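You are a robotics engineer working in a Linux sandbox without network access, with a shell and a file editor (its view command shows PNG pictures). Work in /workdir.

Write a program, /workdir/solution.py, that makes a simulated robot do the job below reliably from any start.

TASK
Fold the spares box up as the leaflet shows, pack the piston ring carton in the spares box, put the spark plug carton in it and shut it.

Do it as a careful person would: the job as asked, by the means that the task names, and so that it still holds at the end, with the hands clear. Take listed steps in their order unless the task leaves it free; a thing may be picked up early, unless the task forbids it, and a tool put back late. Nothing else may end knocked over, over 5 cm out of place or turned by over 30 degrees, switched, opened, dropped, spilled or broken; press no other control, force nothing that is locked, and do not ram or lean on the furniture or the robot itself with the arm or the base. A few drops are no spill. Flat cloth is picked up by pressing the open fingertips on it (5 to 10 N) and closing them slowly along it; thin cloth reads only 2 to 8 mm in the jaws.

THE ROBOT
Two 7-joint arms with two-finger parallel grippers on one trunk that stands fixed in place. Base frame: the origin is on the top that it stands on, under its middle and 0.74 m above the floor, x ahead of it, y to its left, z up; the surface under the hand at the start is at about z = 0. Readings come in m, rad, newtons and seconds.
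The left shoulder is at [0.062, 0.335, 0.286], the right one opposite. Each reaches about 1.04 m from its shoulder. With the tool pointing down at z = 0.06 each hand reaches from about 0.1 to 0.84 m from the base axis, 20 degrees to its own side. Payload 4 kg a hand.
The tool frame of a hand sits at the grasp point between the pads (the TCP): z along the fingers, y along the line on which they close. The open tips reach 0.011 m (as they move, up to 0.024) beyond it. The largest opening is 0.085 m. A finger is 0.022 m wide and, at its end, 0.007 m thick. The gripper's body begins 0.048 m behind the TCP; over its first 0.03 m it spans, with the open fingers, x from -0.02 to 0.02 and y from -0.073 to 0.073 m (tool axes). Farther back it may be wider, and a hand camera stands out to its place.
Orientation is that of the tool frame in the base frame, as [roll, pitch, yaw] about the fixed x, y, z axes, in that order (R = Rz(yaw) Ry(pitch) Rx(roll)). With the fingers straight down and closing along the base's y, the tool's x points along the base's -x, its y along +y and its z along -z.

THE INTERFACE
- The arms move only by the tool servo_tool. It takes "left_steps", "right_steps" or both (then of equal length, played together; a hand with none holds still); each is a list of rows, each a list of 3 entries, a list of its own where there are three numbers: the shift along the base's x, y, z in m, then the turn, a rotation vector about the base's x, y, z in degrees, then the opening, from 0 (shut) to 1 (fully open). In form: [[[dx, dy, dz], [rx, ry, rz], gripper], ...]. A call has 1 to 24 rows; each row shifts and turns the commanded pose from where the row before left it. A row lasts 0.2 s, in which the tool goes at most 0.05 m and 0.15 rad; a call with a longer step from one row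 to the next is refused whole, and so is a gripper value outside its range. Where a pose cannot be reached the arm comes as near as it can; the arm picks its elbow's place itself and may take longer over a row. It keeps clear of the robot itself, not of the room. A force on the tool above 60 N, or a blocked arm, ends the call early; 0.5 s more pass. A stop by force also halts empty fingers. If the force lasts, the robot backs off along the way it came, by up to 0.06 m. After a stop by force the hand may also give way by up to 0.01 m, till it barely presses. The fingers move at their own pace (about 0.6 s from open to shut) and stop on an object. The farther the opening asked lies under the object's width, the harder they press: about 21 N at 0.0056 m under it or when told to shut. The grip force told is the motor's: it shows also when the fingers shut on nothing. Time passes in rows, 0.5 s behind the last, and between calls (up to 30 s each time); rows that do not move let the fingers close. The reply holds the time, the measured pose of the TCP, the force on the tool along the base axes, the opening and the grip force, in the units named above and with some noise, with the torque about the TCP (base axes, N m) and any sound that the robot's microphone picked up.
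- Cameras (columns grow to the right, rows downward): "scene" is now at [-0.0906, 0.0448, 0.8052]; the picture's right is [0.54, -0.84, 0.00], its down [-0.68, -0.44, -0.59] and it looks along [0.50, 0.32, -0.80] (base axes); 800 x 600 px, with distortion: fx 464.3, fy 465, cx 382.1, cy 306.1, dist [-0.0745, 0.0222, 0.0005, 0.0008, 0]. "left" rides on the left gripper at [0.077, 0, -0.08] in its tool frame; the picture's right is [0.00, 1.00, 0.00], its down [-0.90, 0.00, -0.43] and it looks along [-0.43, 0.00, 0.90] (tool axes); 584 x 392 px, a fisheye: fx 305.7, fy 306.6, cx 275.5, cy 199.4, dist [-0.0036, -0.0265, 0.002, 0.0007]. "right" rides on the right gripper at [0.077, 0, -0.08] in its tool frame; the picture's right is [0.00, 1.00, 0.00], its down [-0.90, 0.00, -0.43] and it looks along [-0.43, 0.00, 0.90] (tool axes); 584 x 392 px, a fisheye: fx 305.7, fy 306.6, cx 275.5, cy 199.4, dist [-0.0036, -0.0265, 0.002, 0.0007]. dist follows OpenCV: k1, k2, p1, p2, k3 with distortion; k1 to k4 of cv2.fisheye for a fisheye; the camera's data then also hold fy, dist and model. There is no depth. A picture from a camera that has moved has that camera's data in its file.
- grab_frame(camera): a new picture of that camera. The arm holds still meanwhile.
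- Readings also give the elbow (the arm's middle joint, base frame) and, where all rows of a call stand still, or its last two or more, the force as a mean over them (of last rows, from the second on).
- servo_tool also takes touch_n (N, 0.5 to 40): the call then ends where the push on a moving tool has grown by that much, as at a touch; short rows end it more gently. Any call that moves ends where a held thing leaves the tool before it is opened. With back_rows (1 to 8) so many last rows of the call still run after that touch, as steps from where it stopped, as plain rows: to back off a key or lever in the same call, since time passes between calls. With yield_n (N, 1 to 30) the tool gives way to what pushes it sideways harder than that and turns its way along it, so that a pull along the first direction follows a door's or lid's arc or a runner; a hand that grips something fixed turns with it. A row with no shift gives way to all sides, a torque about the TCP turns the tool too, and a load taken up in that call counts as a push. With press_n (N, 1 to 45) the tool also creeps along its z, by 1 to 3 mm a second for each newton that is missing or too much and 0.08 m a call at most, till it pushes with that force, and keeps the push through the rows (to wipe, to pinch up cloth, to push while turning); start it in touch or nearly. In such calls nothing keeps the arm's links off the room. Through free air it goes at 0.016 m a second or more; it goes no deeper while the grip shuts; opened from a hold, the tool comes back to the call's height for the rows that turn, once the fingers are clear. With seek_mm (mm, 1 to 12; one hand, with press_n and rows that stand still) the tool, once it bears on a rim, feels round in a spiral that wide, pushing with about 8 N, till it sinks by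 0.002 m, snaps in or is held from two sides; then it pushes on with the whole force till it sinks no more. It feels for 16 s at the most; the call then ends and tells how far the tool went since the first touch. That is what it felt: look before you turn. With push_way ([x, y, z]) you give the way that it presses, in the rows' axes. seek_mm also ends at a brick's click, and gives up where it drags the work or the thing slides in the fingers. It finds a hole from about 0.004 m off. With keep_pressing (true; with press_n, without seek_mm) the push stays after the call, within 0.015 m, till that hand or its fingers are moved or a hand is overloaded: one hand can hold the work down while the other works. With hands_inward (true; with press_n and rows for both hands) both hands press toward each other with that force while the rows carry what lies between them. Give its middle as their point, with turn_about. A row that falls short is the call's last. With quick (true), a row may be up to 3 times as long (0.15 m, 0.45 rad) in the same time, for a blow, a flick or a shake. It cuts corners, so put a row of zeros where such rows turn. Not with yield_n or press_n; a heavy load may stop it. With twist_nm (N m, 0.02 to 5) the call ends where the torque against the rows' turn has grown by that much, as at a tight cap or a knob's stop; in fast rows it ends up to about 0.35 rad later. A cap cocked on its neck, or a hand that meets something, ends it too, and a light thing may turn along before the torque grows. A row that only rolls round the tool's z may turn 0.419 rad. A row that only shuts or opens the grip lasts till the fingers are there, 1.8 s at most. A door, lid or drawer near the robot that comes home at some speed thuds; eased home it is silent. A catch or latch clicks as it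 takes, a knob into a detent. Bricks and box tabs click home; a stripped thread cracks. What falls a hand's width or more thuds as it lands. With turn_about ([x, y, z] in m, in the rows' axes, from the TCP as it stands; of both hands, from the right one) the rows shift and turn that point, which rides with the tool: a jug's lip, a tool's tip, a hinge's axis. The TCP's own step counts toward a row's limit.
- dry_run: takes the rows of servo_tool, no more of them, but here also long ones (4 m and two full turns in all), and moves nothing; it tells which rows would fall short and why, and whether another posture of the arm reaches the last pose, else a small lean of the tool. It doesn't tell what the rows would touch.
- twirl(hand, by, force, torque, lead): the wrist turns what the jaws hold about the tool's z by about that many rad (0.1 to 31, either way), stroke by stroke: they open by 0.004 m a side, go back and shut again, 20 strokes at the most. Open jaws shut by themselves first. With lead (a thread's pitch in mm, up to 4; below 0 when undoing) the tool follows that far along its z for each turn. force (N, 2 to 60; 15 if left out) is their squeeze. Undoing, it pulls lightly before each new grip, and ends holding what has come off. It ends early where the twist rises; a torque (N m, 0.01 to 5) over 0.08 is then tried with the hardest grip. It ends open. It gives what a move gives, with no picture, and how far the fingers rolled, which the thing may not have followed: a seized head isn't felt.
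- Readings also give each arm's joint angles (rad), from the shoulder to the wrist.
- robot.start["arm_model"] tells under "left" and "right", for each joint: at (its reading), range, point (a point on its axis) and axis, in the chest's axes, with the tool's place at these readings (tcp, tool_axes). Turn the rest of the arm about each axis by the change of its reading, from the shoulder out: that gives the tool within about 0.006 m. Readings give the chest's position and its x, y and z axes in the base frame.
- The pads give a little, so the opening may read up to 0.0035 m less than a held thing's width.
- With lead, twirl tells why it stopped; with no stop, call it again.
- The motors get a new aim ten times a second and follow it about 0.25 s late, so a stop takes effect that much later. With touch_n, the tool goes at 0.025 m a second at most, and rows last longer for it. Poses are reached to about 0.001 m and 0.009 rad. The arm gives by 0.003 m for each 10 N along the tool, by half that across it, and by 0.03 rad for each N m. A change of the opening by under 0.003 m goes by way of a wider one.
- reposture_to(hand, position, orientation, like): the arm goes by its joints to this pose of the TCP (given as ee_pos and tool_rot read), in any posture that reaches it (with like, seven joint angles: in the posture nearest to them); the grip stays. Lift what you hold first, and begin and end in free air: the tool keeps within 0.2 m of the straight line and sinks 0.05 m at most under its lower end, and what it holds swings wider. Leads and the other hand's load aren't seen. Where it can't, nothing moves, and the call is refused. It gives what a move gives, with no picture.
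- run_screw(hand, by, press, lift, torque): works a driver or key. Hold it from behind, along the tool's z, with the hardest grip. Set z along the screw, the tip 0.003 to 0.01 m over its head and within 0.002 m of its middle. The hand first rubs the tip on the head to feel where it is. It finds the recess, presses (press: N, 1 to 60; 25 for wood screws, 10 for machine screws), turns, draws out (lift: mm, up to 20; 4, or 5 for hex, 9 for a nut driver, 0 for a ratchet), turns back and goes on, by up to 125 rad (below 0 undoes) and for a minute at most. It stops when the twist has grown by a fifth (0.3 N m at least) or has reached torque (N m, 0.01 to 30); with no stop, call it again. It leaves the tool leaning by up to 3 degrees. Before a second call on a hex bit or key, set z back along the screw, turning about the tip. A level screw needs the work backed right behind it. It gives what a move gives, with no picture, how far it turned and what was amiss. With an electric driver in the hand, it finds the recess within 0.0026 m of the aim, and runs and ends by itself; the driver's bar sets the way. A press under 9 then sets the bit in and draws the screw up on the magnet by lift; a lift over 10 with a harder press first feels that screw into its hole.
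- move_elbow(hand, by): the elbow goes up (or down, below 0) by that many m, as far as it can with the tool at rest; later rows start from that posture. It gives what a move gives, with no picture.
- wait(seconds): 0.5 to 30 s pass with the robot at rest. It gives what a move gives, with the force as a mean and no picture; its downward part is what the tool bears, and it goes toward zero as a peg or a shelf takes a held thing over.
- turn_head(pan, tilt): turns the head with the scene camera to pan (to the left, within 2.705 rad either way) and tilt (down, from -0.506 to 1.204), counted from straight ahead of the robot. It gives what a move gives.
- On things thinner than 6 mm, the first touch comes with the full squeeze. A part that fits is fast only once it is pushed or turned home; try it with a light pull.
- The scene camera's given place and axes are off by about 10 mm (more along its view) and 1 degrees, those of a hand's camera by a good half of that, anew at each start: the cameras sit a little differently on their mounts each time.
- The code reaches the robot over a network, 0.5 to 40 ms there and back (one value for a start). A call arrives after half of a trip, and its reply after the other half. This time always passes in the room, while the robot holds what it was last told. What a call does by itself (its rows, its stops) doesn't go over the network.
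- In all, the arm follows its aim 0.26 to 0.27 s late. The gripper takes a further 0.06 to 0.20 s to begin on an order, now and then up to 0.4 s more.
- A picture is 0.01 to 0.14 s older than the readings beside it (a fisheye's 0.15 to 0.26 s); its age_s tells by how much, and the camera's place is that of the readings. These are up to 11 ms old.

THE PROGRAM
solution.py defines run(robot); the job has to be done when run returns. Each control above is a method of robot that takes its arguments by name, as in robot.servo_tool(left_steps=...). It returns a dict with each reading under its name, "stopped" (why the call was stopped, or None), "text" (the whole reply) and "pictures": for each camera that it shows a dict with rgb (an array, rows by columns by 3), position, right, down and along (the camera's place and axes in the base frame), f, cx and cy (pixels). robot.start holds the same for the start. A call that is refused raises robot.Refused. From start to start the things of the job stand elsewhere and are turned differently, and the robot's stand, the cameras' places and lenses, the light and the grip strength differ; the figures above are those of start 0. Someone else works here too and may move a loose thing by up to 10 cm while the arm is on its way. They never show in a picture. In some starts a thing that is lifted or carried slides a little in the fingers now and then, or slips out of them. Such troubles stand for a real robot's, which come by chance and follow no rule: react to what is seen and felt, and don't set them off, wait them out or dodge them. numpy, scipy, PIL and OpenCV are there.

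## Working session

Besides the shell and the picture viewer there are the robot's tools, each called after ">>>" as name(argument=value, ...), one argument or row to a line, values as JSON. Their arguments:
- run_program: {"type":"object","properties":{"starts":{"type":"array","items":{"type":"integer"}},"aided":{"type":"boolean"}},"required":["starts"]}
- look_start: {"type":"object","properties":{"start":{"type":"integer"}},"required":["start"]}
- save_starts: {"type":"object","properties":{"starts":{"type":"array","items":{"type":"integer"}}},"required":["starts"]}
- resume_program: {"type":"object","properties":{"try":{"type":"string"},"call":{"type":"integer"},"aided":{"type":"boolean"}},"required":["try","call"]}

Start 0 reads:
time_s: 0.0
left_ee_pos: [0.4045, 0.4791, 0.2909]
left_tool_rot: [-3.141, 0.002, -3.141]
left_force: [1.0, -0.5, 0.1]
left_torque: [0.04, 0.02, -0.02]
left_width: 0.0854
left_grip_force: 0.0
left_joint angles: [0.354, 0.243, 0.963, 1.733, -0.208, 1.274, -2.485]
left_elbow: [0.1649, 0.2999, 0.6906]
right_ee_pos: [0.5198, -0.4499, 0.2789]
right_tool_rot: [3.141, 0.0, 3.141]
right_force: [-0.2, 0.6, 0.1]
right_torque: [0.0, 0.02, 0.01]
right_width: 0.0852
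right_grip_force: 0.1
right_joint angles: [0.276, 0.506, 0.866, 1.436, -0.386, 1.375, -2.539]
right_elbow: [0.2608, -0.2829, 0.6531]
chest position: [-0.0001, -0.0001, 0.2856]
chest axes: [[1.0, 0.0, 0.0], [0.0, 1.0, 0.0], [0.0, 0.0, 1.0]]
head pan, tilt: [0.574, 0.934]
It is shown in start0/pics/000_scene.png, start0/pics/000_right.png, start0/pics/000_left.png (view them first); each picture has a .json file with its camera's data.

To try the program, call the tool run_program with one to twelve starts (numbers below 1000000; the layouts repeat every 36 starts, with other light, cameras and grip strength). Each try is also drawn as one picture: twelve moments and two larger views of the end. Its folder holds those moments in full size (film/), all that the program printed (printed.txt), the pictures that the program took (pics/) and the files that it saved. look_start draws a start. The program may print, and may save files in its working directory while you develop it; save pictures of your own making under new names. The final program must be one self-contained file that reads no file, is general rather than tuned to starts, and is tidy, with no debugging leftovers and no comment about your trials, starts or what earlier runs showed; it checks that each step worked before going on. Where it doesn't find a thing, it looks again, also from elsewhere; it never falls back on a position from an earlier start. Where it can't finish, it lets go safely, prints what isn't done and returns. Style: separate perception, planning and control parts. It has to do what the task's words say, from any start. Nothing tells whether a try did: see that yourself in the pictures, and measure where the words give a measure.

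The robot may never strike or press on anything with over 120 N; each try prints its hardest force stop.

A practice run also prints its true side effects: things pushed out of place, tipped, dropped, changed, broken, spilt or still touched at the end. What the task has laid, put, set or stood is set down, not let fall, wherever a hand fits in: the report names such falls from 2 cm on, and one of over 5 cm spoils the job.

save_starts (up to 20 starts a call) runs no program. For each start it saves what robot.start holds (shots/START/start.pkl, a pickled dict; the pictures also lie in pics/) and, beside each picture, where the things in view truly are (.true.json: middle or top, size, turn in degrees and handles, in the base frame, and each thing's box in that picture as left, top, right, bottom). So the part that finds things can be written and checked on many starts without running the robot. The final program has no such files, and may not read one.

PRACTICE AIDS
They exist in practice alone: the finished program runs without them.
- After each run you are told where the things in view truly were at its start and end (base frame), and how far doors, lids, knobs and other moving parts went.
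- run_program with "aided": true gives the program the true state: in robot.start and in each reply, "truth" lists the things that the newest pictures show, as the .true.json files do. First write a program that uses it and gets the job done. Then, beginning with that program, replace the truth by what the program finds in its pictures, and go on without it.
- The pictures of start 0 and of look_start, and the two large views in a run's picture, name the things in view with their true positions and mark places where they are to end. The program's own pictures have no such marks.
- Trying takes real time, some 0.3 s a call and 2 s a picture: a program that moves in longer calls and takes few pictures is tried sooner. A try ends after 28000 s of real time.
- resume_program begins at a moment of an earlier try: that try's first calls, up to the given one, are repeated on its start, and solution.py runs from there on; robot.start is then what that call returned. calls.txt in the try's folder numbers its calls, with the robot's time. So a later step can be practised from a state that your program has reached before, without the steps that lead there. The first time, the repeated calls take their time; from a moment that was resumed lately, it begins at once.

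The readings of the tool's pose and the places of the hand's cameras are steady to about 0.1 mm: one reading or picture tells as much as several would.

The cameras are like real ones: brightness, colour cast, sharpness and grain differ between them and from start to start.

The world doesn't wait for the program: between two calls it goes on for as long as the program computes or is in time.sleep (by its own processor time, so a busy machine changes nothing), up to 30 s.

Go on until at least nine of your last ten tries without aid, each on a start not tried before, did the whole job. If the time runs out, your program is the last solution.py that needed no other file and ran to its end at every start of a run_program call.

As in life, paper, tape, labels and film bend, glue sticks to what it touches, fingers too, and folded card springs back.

```bash
cd /workdir; ls -laR . | head -50; cat start0/pics/*.json; nproc; free -g; python3 -c "import cv2, numpy, scipy; print(cv2.__version__, numpy.__version__, scipy.__version__)"; pip list 2>/dev/null
```

```text
.:
total 16
drwxr-xr-x  4 agent agent 4096 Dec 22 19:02 .
drwxr-xr-x 22 root  root  4096 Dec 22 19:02 ..
drwxr-xr-x  2 agent agent 4096 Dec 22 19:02 pics
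drwxr-xr-x  3 agent agent 4096 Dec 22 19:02 start0

./pics:
total 8
drwxr-xr-x 2 agent agent 4096 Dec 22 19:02 .
drwxr-xr-x 4 agent agent 4096 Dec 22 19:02 ..

./start0:
total 12
drwxr-xr-x 3 agent agent 4096 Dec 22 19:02 .
drwxr-xr-x 4 agent agent 4096 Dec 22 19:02 ..
drwxr-xr-x 2 agent agent 4096 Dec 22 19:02 pics

./start0/pics:
total 1292
drwxr-xr-x 2 agent agent   4096 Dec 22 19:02 .
drwxr-xr-x 3 agent agent   4096 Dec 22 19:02 ..
-rw-r--r-- 1 agent agent    272 Jan  1  1970 000_left.json
-rw-r--r-- 1 agent agent 295449 Jan  1  1970 000_left.png
-rw-r--r-- 1 agent agent    268 Jan  1  1970 000_right.json
-rw-r--r-- 1 agent agent 298121 Jan  1  1970 000_right.png
-rw-r--r-- 1 agent agent    274 Jan  1  1970 000_scene.json
-rw-r--r-- 1 agent agent 701777 Jan  1  1970 000_scene.png
{"position": [0.3266, 0.4793, 0.3708], "right": [-0.0014, 1.0, -0.0003], "down": [0.9026, 0.0014, 0.4304], "along": [0.4304, 0.0002, -0.9026], "f": 305.7, "cx": 275.5, "cy": 199.4, "fy": 306.6, "dist": [-0.0036, -0.0265, 0.002, 0.0007], "model": "fisheye", "age_s": 0.209}{"position": [0.4431, -0.4499, 0.3597], "right": [-0.0014, 1.0, -0.0007], "down": [0.903, 0.0015, 0.4297], "along": [0.4297, -0.0, -0.903], "f": 305.7, "cx": 275.5, "cy": 199.4, "fy": 306.6, "dist": [-0.0036, -0.0265, 0.002, 0.0007], "model": "fisheye", "age_s": 0.17}{"position": [-0.0906, 0.0448, 0.8052], "right": [0.5426, -0.84, 0.0], "down": [-0.6751, -0.4361, -0.595], "along": [0.4998, 0.3228, -0.8038], "f": 464.3, "cx": 382.1, "cy": 306.1, "fy": 465.0, "dist": [-0.0745, 0.0222, 0.0005, 0.0008, 0], "model": "radial", "age_s": 0.047}2
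               total        used        free      shared  buff/cache   available
Mem:               3           0           3           0           0           3
Swap:              0           0           0
4.12.0 2.3.5 1.16.1
```

View /workdir/start0/pics/000_scene.png

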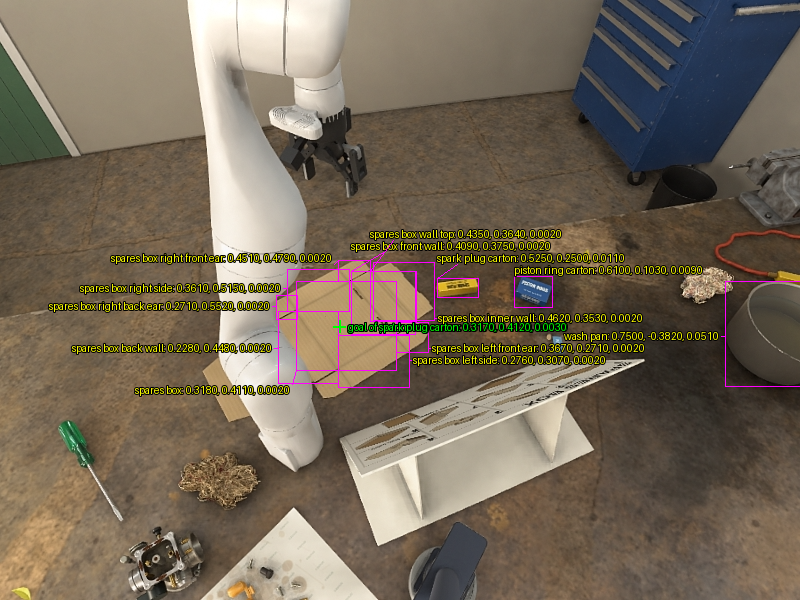

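View /workdir/start0/pics/000_left.png

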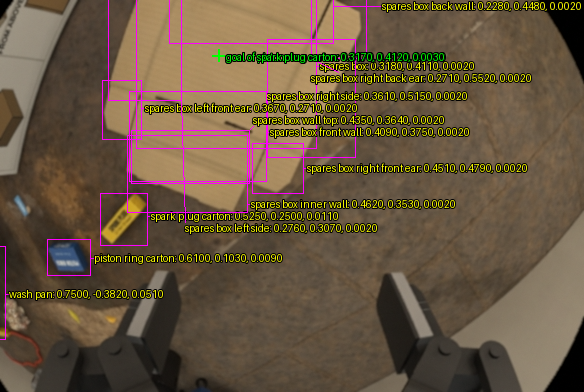

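View /workdir/start0/pics/000_right.png

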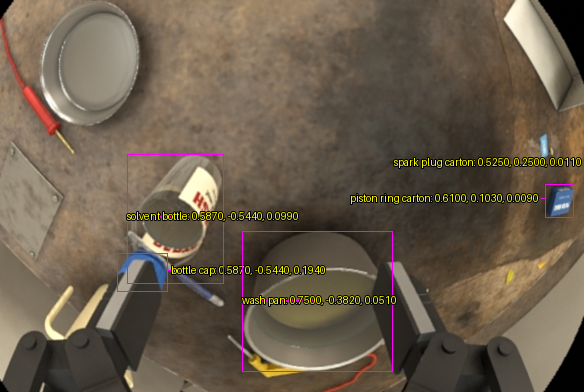

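>>> save_starts(
  starts=[0,1,2,3,4,5,6,7,8,9,10,11,12,13,14,15,16,17,18,19],
)

```text
shots/0: start.pkl, pics/000_scene.true.json, pics/000_right.true.json, pics/000_left.true.json
shots/1: start.pkl, pics/000_scene.true.json, pics/000_right.true.json, pics/000_left.true.json
shots/2: start.pkl, pics/000_scene.true.json, pics/000_right.true.json, pics/000_left.true.json
shots/3: start.pkl, pics/000_scene.true.json, pics/000_right.true.json, pics/000_left.true.json
shots/4: start.pkl, pics/000_scene.true.json, pics/000_right.true.json, pics/000_left.true.json
shots/5: start.pkl, pics/000_scene.true.json, pics/000_right.true.json, pics/000_left.true.json
shots/6: start.pkl, pics/000_scene.true.json, pics/000_right.true.json, pics/000_left.true.json
shots/7: start.pkl, pics/000_scene.true.json, pics/000_right.true.json, pics/000_left.true.json
shots/8: start.pkl, pics/000_scene.true.json, pics/000_right.true.json, pics/000_left.true.json
shots/9: start.pkl, pics/000_scene.true.json, pics/000_right.true.json, pics/000_left.true.json
shots/10: start.pkl, pics/000_scene.true.json, pics/000_right.true.json, pics/000_left.true.json
shots/11: start.pkl, pics/000_scene.true.json, pics/000_right.true.json, pics/000_left.true.json
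shots/12: start.pkl, pics/000_scene.true.json, pics/000_right.true.json, pics/000_left.true.json
shots/13: start.pkl, pics/000_scene.true.json, pics/000_right.true.json, pics/000_left.true.json
shots/14: start.pkl, pics/000_scene.true.json, pics/000_right.true.json, pics/000_left.true.json
shots/15: start.pkl, pics/000_scene.true.json, pics/000_right.true.json, pics/000_left.true.json
shots/16: start.pkl, pics/000_scene.true.json, pics/000_right.true.json, pics/000_left.true.json
shots/17: start.pkl, pics/000_scene.true.json, pics/000_right.true.json, pics/000_left.true.json
shots/18: start.pkl, pics/000_scene.true.json, pics/000_right.true.json, pics/000_left.true.json
shots/19: start.pkl, pics/000_scene.true.json, pics/000_right.true.json, pics/000_left.true.json
```

>>> save_starts(
  starts=[20,21,22,23,24,25,26,27,28,29,30,31,32,33,34,35],
)

```text
shots/20: start.pkl, pics/000_scene.true.json, pics/000_right.true.json, pics/000_left.true.json
shots/21: start.pkl, pics/000_scene.true.json, pics/000_right.true.json, pics/000_left.true.json
shots/22: start.pkl, pics/000_scene.true.json, pics/000_right.true.json, pics/000_left.true.json
shots/23: start.pkl, pics/000_scene.true.json, pics/000_right.true.json, pics/000_left.true.json
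shots/24: start.pkl, pics/000_scene.true.json, pics/000_right.true.json, pics/000_left.true.json
shots/25: start.pkl, pics/000_scene.true.json, pics/000_right.true.json, pics/000_left.true.json
shots/26: start.pkl, pics/000_scene.true.json, pics/000_right.true.json, pics/000_left.true.json
shots/27: start.pkl, pics/000_scene.true.json, pics/000_right.true.json, pics/000_left.true.json
shots/28: start.pkl, pics/000_scene.true.json, pics/000_right.true.json, pics/000_left.true.json
shots/29: start.pkl, pics/000_scene.true.json, pics/000_right.true.json, pics/000_left.true.json
shots/30: start.pkl, pics/000_scene.true.json, pics/000_right.true.json, pics/000_left.true.json
shots/31: start.pkl, pics/000_scene.true.json, pics/000_right.true.json, pics/000_left.true.json
shots/32: start.pkl, pics/000_scene.true.json, pics/000_right.true.json, pics/000_left.true.json
shots/33: start.pkl, pics/000_scene.true.json, pics/000_right.true.json, pics/000_left.true.json
shots/34: start.pkl, pics/000_scene.true.json, pics/000_right.true.json, pics/000_left.true.json
shots/35: start.pkl, pics/000_scene.true.json, pics/000_right.true.json, pics/000_left.true.json
```

```bash
cd /workdir; ls shots/0 shots/0/pics; cat shots/0/pics/000_scene.true.json; echo; python3 -c "
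import pickle
s=pickle.load(open('shots/0/start.pkl','rb'))
for k,v in s.items():
    if k=='pictures':
        for c,p in v.items(): print(c,{a:(b if a!='rgb' else b.shape) for a,b in p.items()})
    else: print(k,v)
"
```

```text
shots/0:
pics
start.pkl

shots/0/pics:
000_left.json
000_left.png
000_left.true.json
000_right.json
000_right.png
000_right.true.json
000_scene.json
000_scene.png
000_scene.true.json
{"time_s": 0.0, "things": [{"name": "spares box", "centre": [0.318, 0.411, 0.002], "size": [0.173, 0.143, 0.003], "yaw": 68.0, "tilt": 0, "foot_top_z": [0.0, 0.003], "box": [296, 281, 396, 370]}, {"name": "piston ring carton", "centre": [0.61, 0.103, 0.009], "size": [0.07, 0.05, 0.018], "yaw": -83.0, "tilt": 0, "foot_top_z": [0.0, 0.018], "box": [514, 276, 552, 307]}, {"name": "spares box inside", "top": [0.317, 0.412, 0.003], "size": [0.146, 0.106], "yaw": 68.0}, {"name": "spark plug carton", "centre": [0.525, 0.25, 0.011], "size": [0.088, 0.024, 0.022], "yaw": 131.0, "tilt": 0, "foot_top_z": [0.0, 0.022], "box": [437, 278, 478, 297]}, {"name": "bottle cap", "centre": [0.587, -0.544, 0.194], "size": [0.034, 0.034, 0.016], "yaw": 135.0, "tilt": 0, "foot_top_z": [0.186, 0.202]}, {"name": "solvent bottle", "centre": [0.587, -0.544, 0.099], "size": [0.068, 0.068, 0.198], "yaw": 135.0, "tilt": 0, "foot_top_z": [0.0, 0.198]}, {"name": "spares box right front ear", "centre": [0.451, 0.479, 0.002], "handles": [[0.47, 0.466, 0.002]], "moves": "turns", "axis": [-0.38, -0.93, 0.0], "pivot": [0.424, 0.49, 0.002], "now": -0.0, "shut_open": [90.0, 0.0], "box": [338, 260, 370, 281]}, {"name": "spares box right side", "centre": [0.361, 0.515, 0.002], "moves": "turns", "axis": [0.93, -0.38, 0.0], "pivot": [0.351, 0.492, 0.002], "now": -0.0, "shut_open": [90.0, 0.0], "box": [287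, 269, 349, 311]}, {"name": "spares box front wall", "centre": [0.409, 0.375, 0.002], "moves": "turns", "axis": [-0.38, -0.93, 0.0], "pivot": [0.385, 0.385, 0.002], "now": -0.0, "shut_open": [90.0, 0.0], "box": [351, 271, 415, 334]}, {"name": "spares box wall top", "centre": [0.435, 0.364, 0.002], "moves": "turns", "axis": [-0.38, -0.93, 0.0], "pivot": [0.432, 0.365, 0.002], "now": -0.0, "shut_open": [90.0, 0.0], "box": [370, 271, 416, 321]}, {"name": "spares box inner wall", "centre": [0.462, 0.353, 0.002], "handles": [[0.478, 0.347, 0.002]], "moves": "turns", "axis": [-0.38, -0.93, 0.0], "pivot": [0.438, 0.363, 0.002], "now": -0.0, "shut_open": [90.0, 0.0], "box": [373, 262, 434, 320]}, {"name": "spares box right back ear", "centre": [0.271, 0.552, 0.002], "handles": [[0.249, 0.556, 0.002]], "moves": "turns", "axis": [0.38, 0.93, 0.0], "pivot": [0.298, 0.542, 0.002], "now": 0.0, "shut_open": [90.0, 0.0], "box": [276, 295, 297, 319]}, {"name": "spares box back wall", "centre": [0.228, 0.448, 0.002], "moves": "turns", "axis": [0.38, 0.93, 0.0], "pivot": [0.252, 0.438, 0.002], "now": -0.0, "shut_open": [90.0, 0.0], "box": [278, 311, 338, 383]}, {"name": "wash pan", "centre": [0.75, -0.382, 0.051], "size": [0.202, 0.197, 0.102], "yaw": 135.0, "tilt": 0, "foot_top_z": [0.0, 0.103], "box": [725, 281, 808, 386]}, {"name": "spares box left front ear", "centre": [0.367, 0.271, 0.002], "handles": [[0.392, 0.272, 0.002]], "moves": "turns", "axis": [-0.38, -0.93, 0.0], "pivot": [0.339, 0.281, 0.002], "now": -0.0, "shut_open": [90.0, 0.0], "box": [396, 322, 428, 352]}, {"name": "spares box left side", "centre": [0.276, 0.307, 0.002], "moves": "turns", "axis": [-0.93, 0.38, 0.0], "pivot": [0.286, 0.331, 0.002], "now": -0.0, "shut_open": [90.0, 0.0], "box": [338, 335, 409, 387]}]}
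stopped None
text time_s: 0.0
left_ee_pos: [0.4045, 0.4791, 0.2909]
left_tool_rot: [-3.141, 0.002, -3.141]
left_force: [1.0, -0.5, 0.1]
left_torque: [0.04, 0.02, -0.02]
left_width: 0.0854
left_grip_force: 0.0
left_joint angles: [0.354, 0.243, 0.963, 1.733, -0.208, 1.274, -2.485]
left_elbow: [0.1649, 0.2999, 0.6906]
right_ee_pos: [0.5198, -0.4499, 0.2789]
right_tool_rot: [3.141, 0.0, 3.141]
right_force: [-0.2, 0.6, 0.1]
right_torque: [0.0, 0.02, 0.01]
right_width: 0.0852
right_grip_force: 0.1
right_joint angles: [0.276, 0.506, 0.866, 1.436, -0.386, 1.375, -2.539]
right_elbow: [0.2608, -0.2829, 0.6531]
chest position: [-0.0001, -0.0001, 0.2856]
chest axes: [[1.0, 0.0, 0.0], [0.0, 1.0, 0.0], [0.0, 0.0, 1.0]]
head pan, tilt: [0.574, 0.934]
time_s 0.0
left_ee_pos [0.4045, 0.4791, 0.2909]
left_tool_rot [-3.141, 0.002, -3.141]
left_force [1.0, -0.5, 0.1]
left_torque [0.04, 0.02, -0.02]
left_width 0.0854
left_grip_force 0.0
left_joint angles [0.354, 0.243, 0.963, 1.733, -0.208, 1.274, -2.485]
left_elbow [0.1649, 0.2999, 0.6906]
right_ee_pos [0.5198, -0.4499, 0.2789]
right_tool_rot [3.141, 0.0, 3.141]
right_force [-0.2, 0.6, 0.1]
right_torque [0.0, 0.02, 0.01]
right_width 0.0852
right_grip_force 0.1
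right_joint angles [0.276, 0.506, 0.866, 1.436, -0.386, 1.375, -2.539]
right_elbow [0.2608, -0.2829, 0.6531]
chest position [-0.0001, -0.0001, 0.2856]
chest axes [[1.0, 0.0, 0.0], [0.0, 1.0, 0.0], [0.0, 0.0, 1.0]]
head pan, tilt [0.574, 0.934]
scene {'position': array([-0.0906,  0.0448,  0.8052]), 'right': array([ 0.5426, -0.84  ,  0.    ]), 'down': array([-0.6751, -0.4361, -0.595 ]), 'along': array([ 0.4998,  0.3228, -0.8038]), 'f': 464.3, 'cx': 382.1, 'cy': 306.1, 'fy': 465.0, 'dist': array([-0.0745,  0.0222,  0.0005,  0.0008,  0.    ]), 'model': 'radial', 'age_s': 0.047, 'rgb': (600, 800, 3)}
right {'position': array([ 0.4431, -0.4499,  0.3597]), 'right': array([-1.4e-03,  1.0e+00, -7.0e-04]), 'down': array([0.903 , 0.0015, 0.4297]), 'along': array([ 0.4297, -0.    , -0.903 ]), 'f': 305.7, 'cx': 275.5, 'cy': 199.4, 'fy': 306.6, 'dist': array([-0.0036, -0.0265,  0.002 ,  0.0007]), 'model': 'fisheye', 'age_s': 0.17, 'rgb': (392, 584, 3)}
left {'position': array([0.3266, 0.4793, 0.3708]), 'right': array([-1.4e-03,  1.0e+00, -3.0e-04]), 'down': array([0.9026, 0.0014, 0.4304]), 'along': array([ 4.304e-01,  2.000e-04, -9.026e-01]), 'f': 305.7, 'cx': 275.5, 'cy': 199.4, 'fy': 306.6, 'dist': array([-0.0036, -0.0265,  0.002 ,  0.0007]), 'model': 'fisheye', 'age_s': 0.209, 'rgb': (392, 584, 3)}
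arm_model {'left': {'at': [0.35448, 0.24208, 0.9636, 1.73224, -0.20752, 1.27426, -2.485], 'range': [[-3.05433, 3.05433], [-2.19911, 2.19911], [-3.05433, 3.05433], [0.03491, 2.53073], [-3.05433, 3.05433], [-2.04204, 2.04204], [-3.05433, 3.05433]], 'point': [[0.06, 0.33, -0.1283], [0.0619, 0.335, 0.0], [0.1114, 0.3235, 0.2043], [0.1622, 0.3008, 0.4073], [0.3237, 0.4173, 0.3453], [0.4041, 0.4791, 0.3145], [0.4043, 0.479, 0.1471]], 'axis': [[0.0, 0.0, -1.0], [0.3471, 0.9378, 0.0], [0.2249, -0.0832, 0.9708], [-0.5498, 0.8118, 0.1969], [0.7579, 0.5839, -0.2911], [-0.6103, 0.7922, -0.0002], [0.001, 0.0006, -1.0]], 'slides': [False, False, False, False, False, False, False], 'tcp': [0.4045, 0.4791, 0.005], 'tool_axes': [[-1.0, 0.0002, -0.001], [0.0002, 1.0, 0.0006], [0.001, 0.0006, -1.0]]}, 'right': {'at': [0.27576, 0.5058, 0.86568, 1.43588, -0.38537, 1.37602, -2.5398], 'range': [[-3.05433, 3.05433], [-2.19911, 2.19911], [-3.05433, 3.05433], [0.03491, 2.53073], [-3.05433, 3.05433], [-2.04204, 2.04204], [-3.05433, 3.05433]], 'point': [[0.06, -0.33, -0.1283], [0.0615, -0.3352, 0.0], [0.1613, -0.3136, 0.1841], [0.2623, -0.2807, 0.3658], [0.4338, -0.3913, 0.3231], [0.5196, -0.45, 0.3026], [0.5197, -0.4499, 0.1351]], 'axis': [[0.0, 0.0, 1.0], [-0.2722, 0.9622, 0.0], [-0.4661, -0.1319, -0.8748], [0.4646, 0.805, -0.3689], [-0.8088, 0.5554, 0.1935], [0.5661, 0.8244, -0.0001], [0.0, 0.0001, 1.0]], 'slides': [False, False, False, False, False, False, False], 'tcp': [0.5197, -0.4499, -0.0069], 'tool_axes': [[-1.0, -0.0001, 0.0], [-0.0001, 1.0, -0.0001], [0.0, -0.0001, -1.0]]}}
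```

```bash
cd /workdir; mkdir -p v; cat > mont.py <<'E'
import sys
from PIL import Image, ImageDraw
def mont(files,out,cols=3,w=None,labels=None):
    ims=[Image.open(f).convert('RGB') if isinstance(f,str) else f for f in files]
    if w: ims=[i.resize((w,int(i.height*w/i.width)),Image.LANCZOS) for i in ims]
    W=max(i.width for i in ims);H=max(i.height for i in ims)
    rows=(len(ims)+cols-1)//cols
    M=Image.new('RGB',(W*cols,H*rows))
    for k,i in enumerate(ims):
        M.paste(i,(k%cols*W,k//cols*H))
        ImageDraw.Draw(M).text((k%cols*W+3,k//cols*H+3),labels[k] if labels else (files[k][-30:] if isinstance(files[k],str) else str(k)),fill=(255,255,0))
    M.save(out)
if __name__=='__main__':
    mont(sys.argv[4:],sys.argv[1],int(sys.argv[2]),int(sys.argv[3]) or None)
E
python3 mont.py v/a.png 3 660 $(for i in 0 1 2 3 4 5 6 7 8; do echo shots/$i/pics/000_scene.png; done)
python3 - <<'E'
import json,glob,pickle
for i in range(36):
    T={}
    for f in glob.glob(f'shots/{i}/pics/*.true.json'):
        for t in json.load(open(f))['things']: T[t['name']]=t
    s=pickle.load(open(f'shots/{i}/start.pkl','rb'))
    b=T['spares box']
    import math
    fw=T.get('spares box inner wall')
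    d=math.degrees(math.atan2(fw['centre'][1]-b['centre'][1],fw['centre'][0]-b['centre'][0]))
    print(i,b['centre'][:2],b['size'],b['yaw'],'front dir %.0f'%d,[ (T[n]['centre'][:2],T[n]['size'],T[n]['yaw']) if n in T else None for n in('piston ring carton','spark plug carton')], s['head pan, tilt'])
E
```

```text
0 [0.318, 0.411] [0.173, 0.143, 0.003] 68.0 front dir -22 [([0.61, 0.103], [0.07, 0.05, 0.018], -83.0), ([0.525, 0.25], [0.088, 0.024, 0.022], 131.0)] [0.574, 0.934]
1 [0.357, 0.349] [0.173, 0.143, 0.003] 25.0 front dir -66 [([0.646, 0.186], [0.07, 0.05, 0.018], -125.0), ([0.504, 0.167], [0.088, 0.024, 0.022], -115.0)] [0.565, 1.108]Traceback (most recent call last):
  File "<stdin>", line 10, in <module>
TypeError: 'NoneType' object is not subscriptable
```

View /workdir/v/a.png

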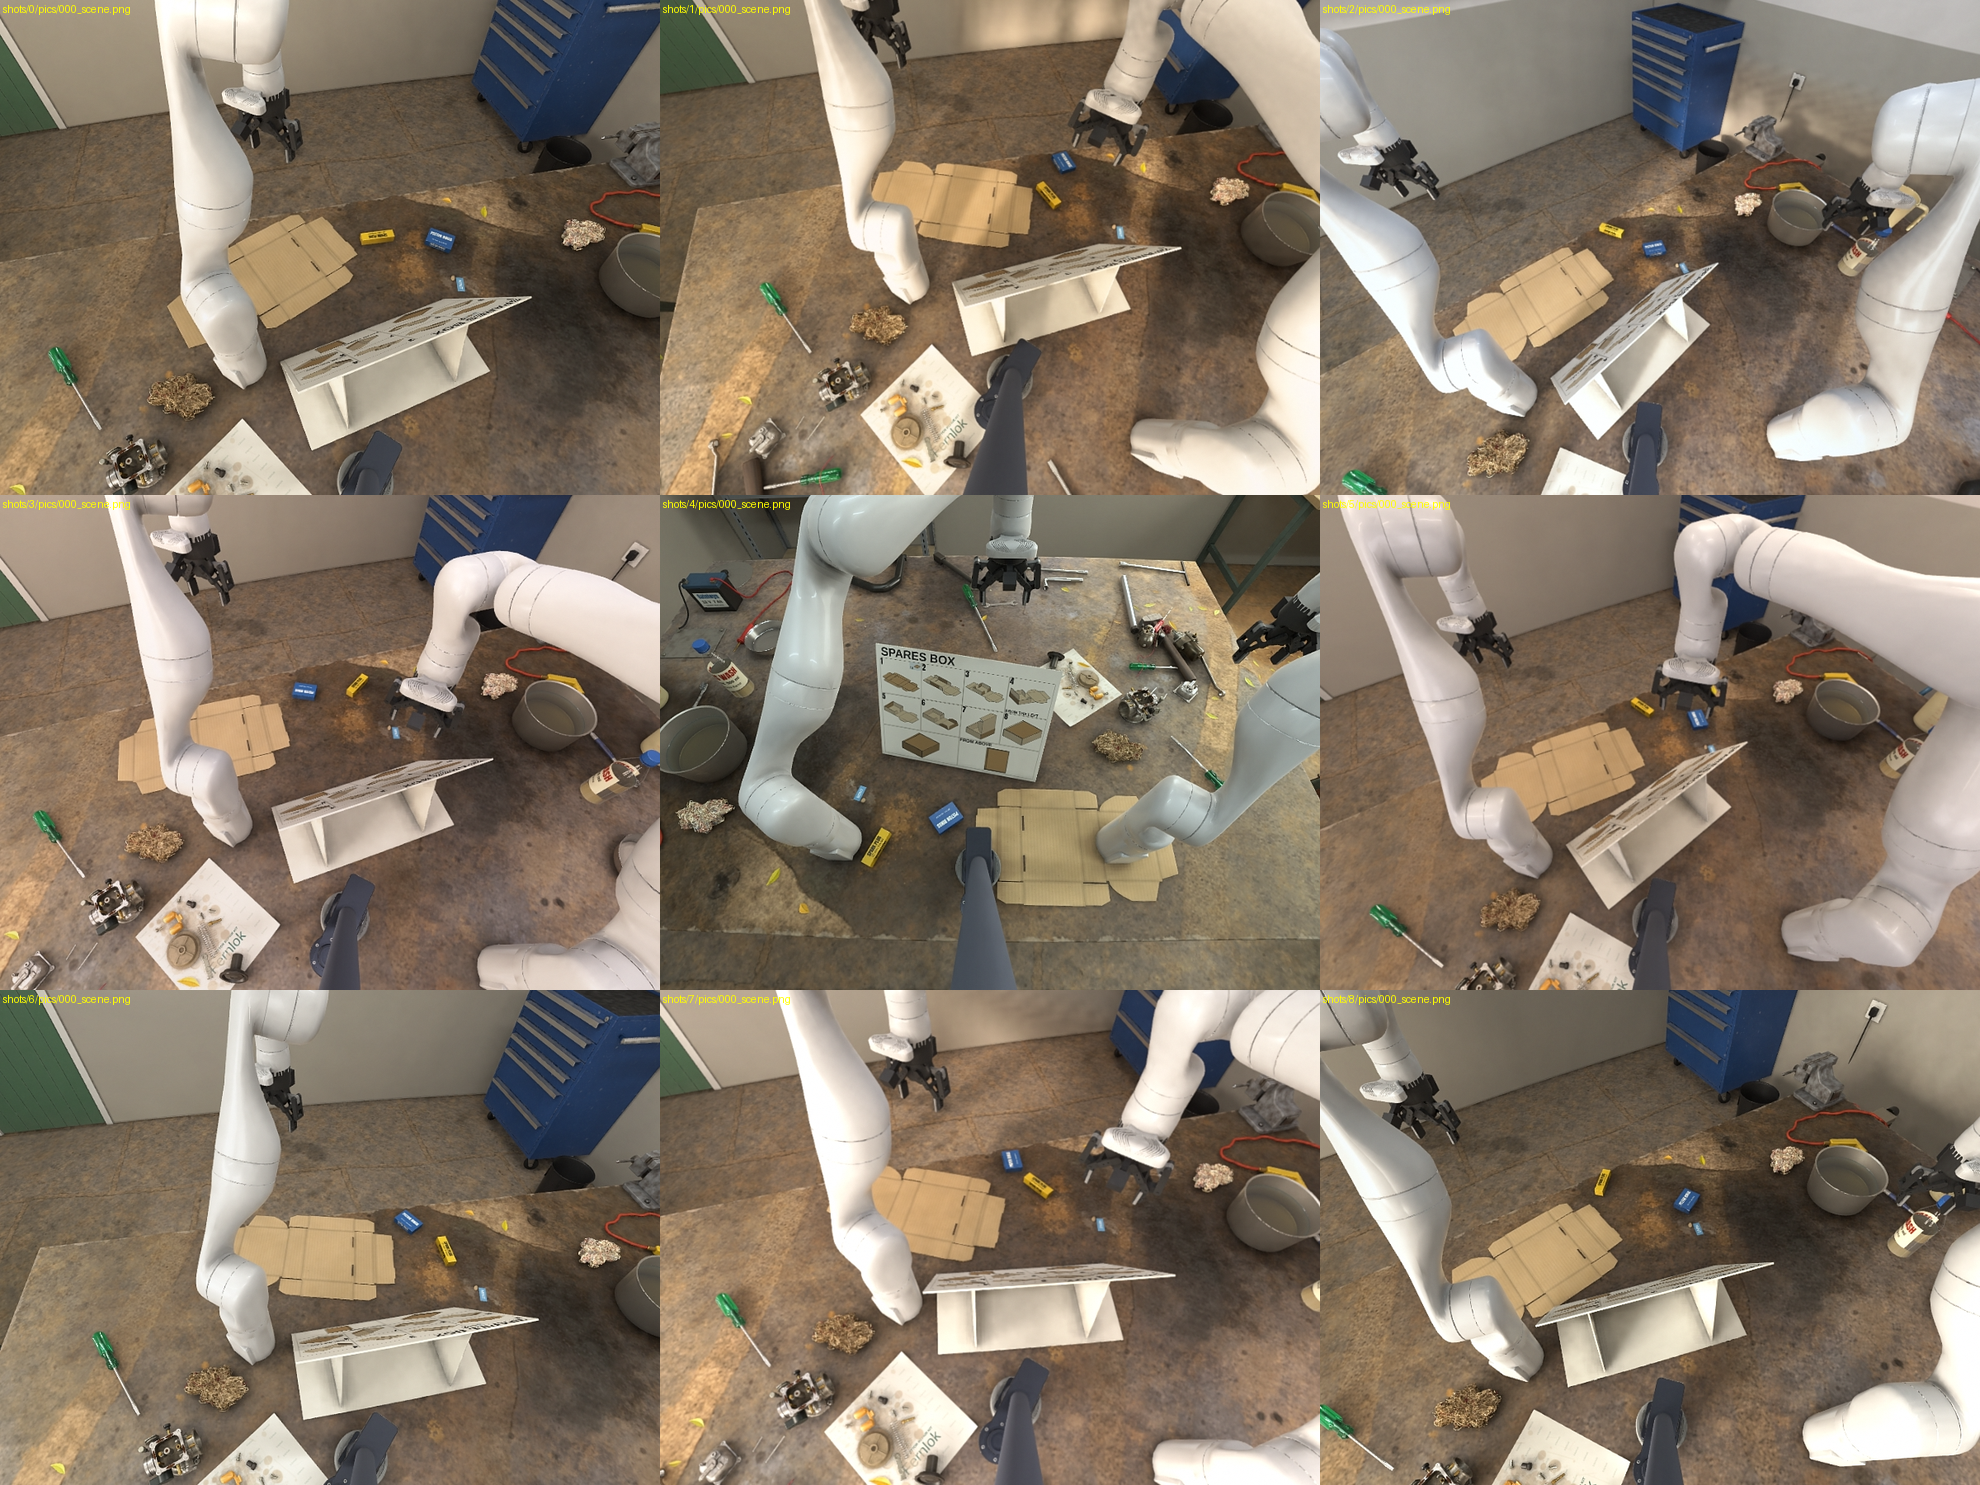

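```bash
cd /workdir; python3 mont.py v/a.png 6 330 $(for i in $(seq 0 35); do echo shots/$i/pics/000_scene.png; done)
cat > truth.py <<'E'
import json,glob,pickle,math
def truth(i):
    T={}
    for f in glob.glob(f'/workdir/shots/{i}/pics/*.true.json'):
        for t in json.load(open(f))['things']: T[t['name']]=t
    return T
def start(i): return pickle.load(open(f'/workdir/shots/{i}/start.pkl','rb'))
E
python3 - <<'E'
from truth import *
names=set()
for i in range(36):
    T=truth(i); s=start(i); names|=set(T)
    b=T.get('spares box')
    if not b: print(i,'nobox');continue
    fw=T.get('spares box inner wall') or T.get('spares box front wall')
    d=math.degrees(math.atan2(fw['centre'][1]-b['centre'][1],fw['centre'][0]-b['centre'][0])) if fw else 999
    print(i,b['centre'][:2],b['size'][:2],b['yaw'],'fd %.0f'%d,[ (T[n]['centre'][:2],T[n]['yaw']) if n in T else None for n in('piston ring carton','spark plug carton')], s['head pan, tilt'], s['chest position'][2])
print(names)
E
```

```text
0 [0.318, 0.411] [0.173, 0.143] 68.0 fd -22 [([0.61, 0.103], -83.0), ([0.525, 0.25], 131.0)] [0.574, 0.934] 0.2856
1 [0.357, 0.349] [0.173, 0.143] 25.0 fd -66 [([0.646, 0.186], -125.0), ([0.504, 0.167], -115.0)] [0.565, 1.108] 0.2858
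2 [0.365, 0.336] [0.173, 0.143] 46.0 fd 999 [([0.573, 0.041], -67.0), ([0.635, 0.2], -106.0)] [0.152, 0.916] 0.2859
3 [0.261, 0.509] [0.173, 0.143] 44.0 fd -46 [([0.518, 0.384], 108.0), ([0.619, 0.249], -9.0)] [0.496, 1.018] 0.2857
4 [0.061, -0.174] [0.173, 0.143] 179.0 fd 999 [([0.118, 0.08], 126.0), ([0.044, 0.241], -25.0)] [0.005, 1.094] 0.2858
5 [0.356, 0.316] [0.173, 0.143] 39.0 fd -51 [([0.62, 0.001], 28.0), ([0.623, 0.193], -118.0)] [0.267, 0.962] 0.2858
6 [0.374, 0.335] [0.173, 0.143] 32.0 fd -58 [([0.608, 0.21], -104.0), ([0.576, 0.074], -136.0)] [0.653, 0.953] 0.2858
7 [0.32, 0.411] [0.173, 0.143] 19.0 fd -71 [([0.583, 0.316], 39.0), ([0.537, 0.208], -105.0)] [0.545, 1.063] 0.2857
8 [0.333, 0.37] [0.173, 0.143] 53.0 fd -37 [([0.598, 0.053], -17.0), ([0.608, 0.311], 1.0)] [0.244, 0.979] 0.2859
9 [0.368, 0.335] [0.173, 0.143] 69.0 fd -21 [([0.627, 0.042], 23.0), ([0.512, 0.129], 132.0)] [0.248, 0.974] 0.2858
10 [0.38, 0.341] [0.173, 0.143] 33.0 fd -57 [([0.579, 0.265], 12.0), ([0.516, 0.059], -25.0)] [0.38, 0.944] 0.2858
11 [0.341, 0.308] [0.173, 0.143] 45.0 fd -45 [([0.548, 0.176], -33.0), ([0.621, 0.118], 23.0)] [0.656, 1.171] 0.2858
12 [0.346, 0.395] [0.173, 0.143] 24.0 fd -67 [([0.661, 0.21], 112.0), ([0.546, 0.095], 163.0)] [0.377, 0.92] 0.2858
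13 [0.346, 0.274] [0.173, 0.143] 49.0 fd -42 [([0.608, 0.089], -91.0), ([0.697, 0.143], 152.0)] [0.298, 0.913] 0.2858
14 [0.421, 0.282] [0.173, 0.143] 48.0 fd -42 [([0.58, 0.014], 60.0), ([0.673, 0.068], 50.0)] [0.534, 0.909] 0.286
15 [0.319, 0.389] [0.173, 0.143] 42.0 fd -49 [([0.645, 0.213], -167.0), ([0.624, 0.113], -34.0)] [0.501, 0.942] 0.2859
16 [0.35, 0.321] [0.173, 0.143] 20.0 fd 999 [([0.511, 0.099], 106.0), ([0.631, 0.057], -47.0)] [0.576, 1.009] 0.2858
17 [0.321, 0.301] [0.173, 0.143] 31.0 fd -59 [([0.547, 0.115], -1.0), ([0.675, 0.007], 64.0)] [0.229, 0.984] 0.2858
18 [0.348, 0.381] [0.173, 0.143] 36.0 fd -54 [([0.58, 0.123], 114.0), ([0.626, 0.226], -42.0)] [0.269, 0.974] 0.2859
19 [0.359, 0.358] [0.173, 0.143] 31.0 fd -59 [([0.569, 0.193], -172.0), ([0.66, 0.149], 16.0)] [0.344, 0.888] 0.2859
20 [0.312, 0.337] [0.173, 0.143] 43.0 fd -47 [([0.569, 0.016], -179.0), ([0.684, 0.119], -40.0)] [0.202, 0.984] 0.2856
21 [0.326, 0.321] [0.173, 0.143] 21.0 fd 999 [([0.535, 0.078], -27.0), ([0.539, 0.204], -156.0)] [0.426, 0.955] 0.2858
22 [0.327, 0.364] [0.173, 0.143] 31.0 fd -59 [([0.451, 0.102], 69.0), ([0.545, 0.046], 9.0)] [0.461, 1.058] 0.2856
23 [0.321, 0.431] [0.173, 0.143] 51.0 fd -39 [([0.661, 0.17], -29.0), ([0.576, 0.144], 155.0)] [0.471, 1.016] 0.2858
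24 [0.365, 0.353] [0.173, 0.143] 25.0 fd 999 [([0.565, 0.106], 68.0), ([0.68, 0.232], 68.0)] [0.599, 0.895] 0.2858
25 [0.328, 0.418] [0.173, 0.143] 16.0 fd 999 [([0.66, 0.117], -111.0), ([0.52, 0.26], -144.0)] [0.595, 1.121] 0.2858
26 [0.354, 0.386] [0.173, 0.143] 30.0 fd -60 [([0.62, 0.275], 38.0), ([0.589, 0.18], -52.0)] [0.712, 0.785] 0.2858
27 [0.341, 0.297] [0.173, 0.143] 62.0 fd -28 [([0.626, 0.065], 148.0), ([0.538, 0.134], 40.0)] [0.548, 1.124] 0.2858
28 [0.383, 0.322] [0.173, 0.143] 33.0 fd 999 [([0.506, 0.046], 19.0), ([0.63, 0.096], -171.0)] [0.213, 1.009] 0.2857
29 [0.369, 0.339] [0.173, 0.143] 22.0 fd -68 [([0.597, 0.048], 60.0), ([0.569, 0.159], -82.0)] [0.286, 0.89] 0.2857
30 [0.385, 0.372] [0.173, 0.143] 10.0 fd -80 [([0.621, 0.177], 28.0), ([0.635, 0.292], 162.0)] [0.33, 0.951] 0.2858
31 [0.305, 0.321] [0.173, 0.143] 49.0 fd -41 [([0.45, 0.12], -32.0), ([0.67, -0.003], 75.0)] [0.19, 0.998] 0.2857
32 [0.305, 0.411] [0.173, 0.143] 24.0 fd -66 [([0.442, 0.145], -24.0), ([0.517, 0.08], 35.0)] [0.447, 1.014] 0.2858
33 [0.31, 0.386] [0.173, 0.143] 53.0 fd -37 [([0.634, 0.102], -16.0), ([0.573, 0.209], 175.0)] [0.265, 1.028] 0.2857
34 [0.29, 0.371] [0.173, 0.143] 62.0 fd -27 [([0.487, 0.2], 154.0), ([0.614, 0.077], 162.0)] [0.326, 0.885] 0.286
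35 [0.375, 0.369] [0.173, 0.143] 55.0 fd -35 [([0.498, 0.122], 126.0), ([0.58, 0.205], -134.0)] [0.426, 1.016] 0.2858
{'spares box left back ear', 'spares box left lid wing', 'float bowl', 'spares box lid', 'box leaflet', 'spares box', 'spares box right lid wing', 'float pin', 'spares box inside', 'idle screw', 'spares box front wall', 'spark plug carton', 'spares box right front ear', 'spares box right side', 'choke knob', 'fallen leaf', 'sweet wrapper', 'spares box inner wall', 'pebble', 'throttle lever', 'solvent bottle', 'big screwdriver', 'wash pan', 'spares box left side', 'jet needle', 'pilot jet', 'spares box back wall', 'spares box left front ear', 'stripped carburettor', 'bottle cap', 'clean cotton waste', 'spares box lid flap', 'spares box right back ear', 'piston ring carton', 'spares box wall top'}
```

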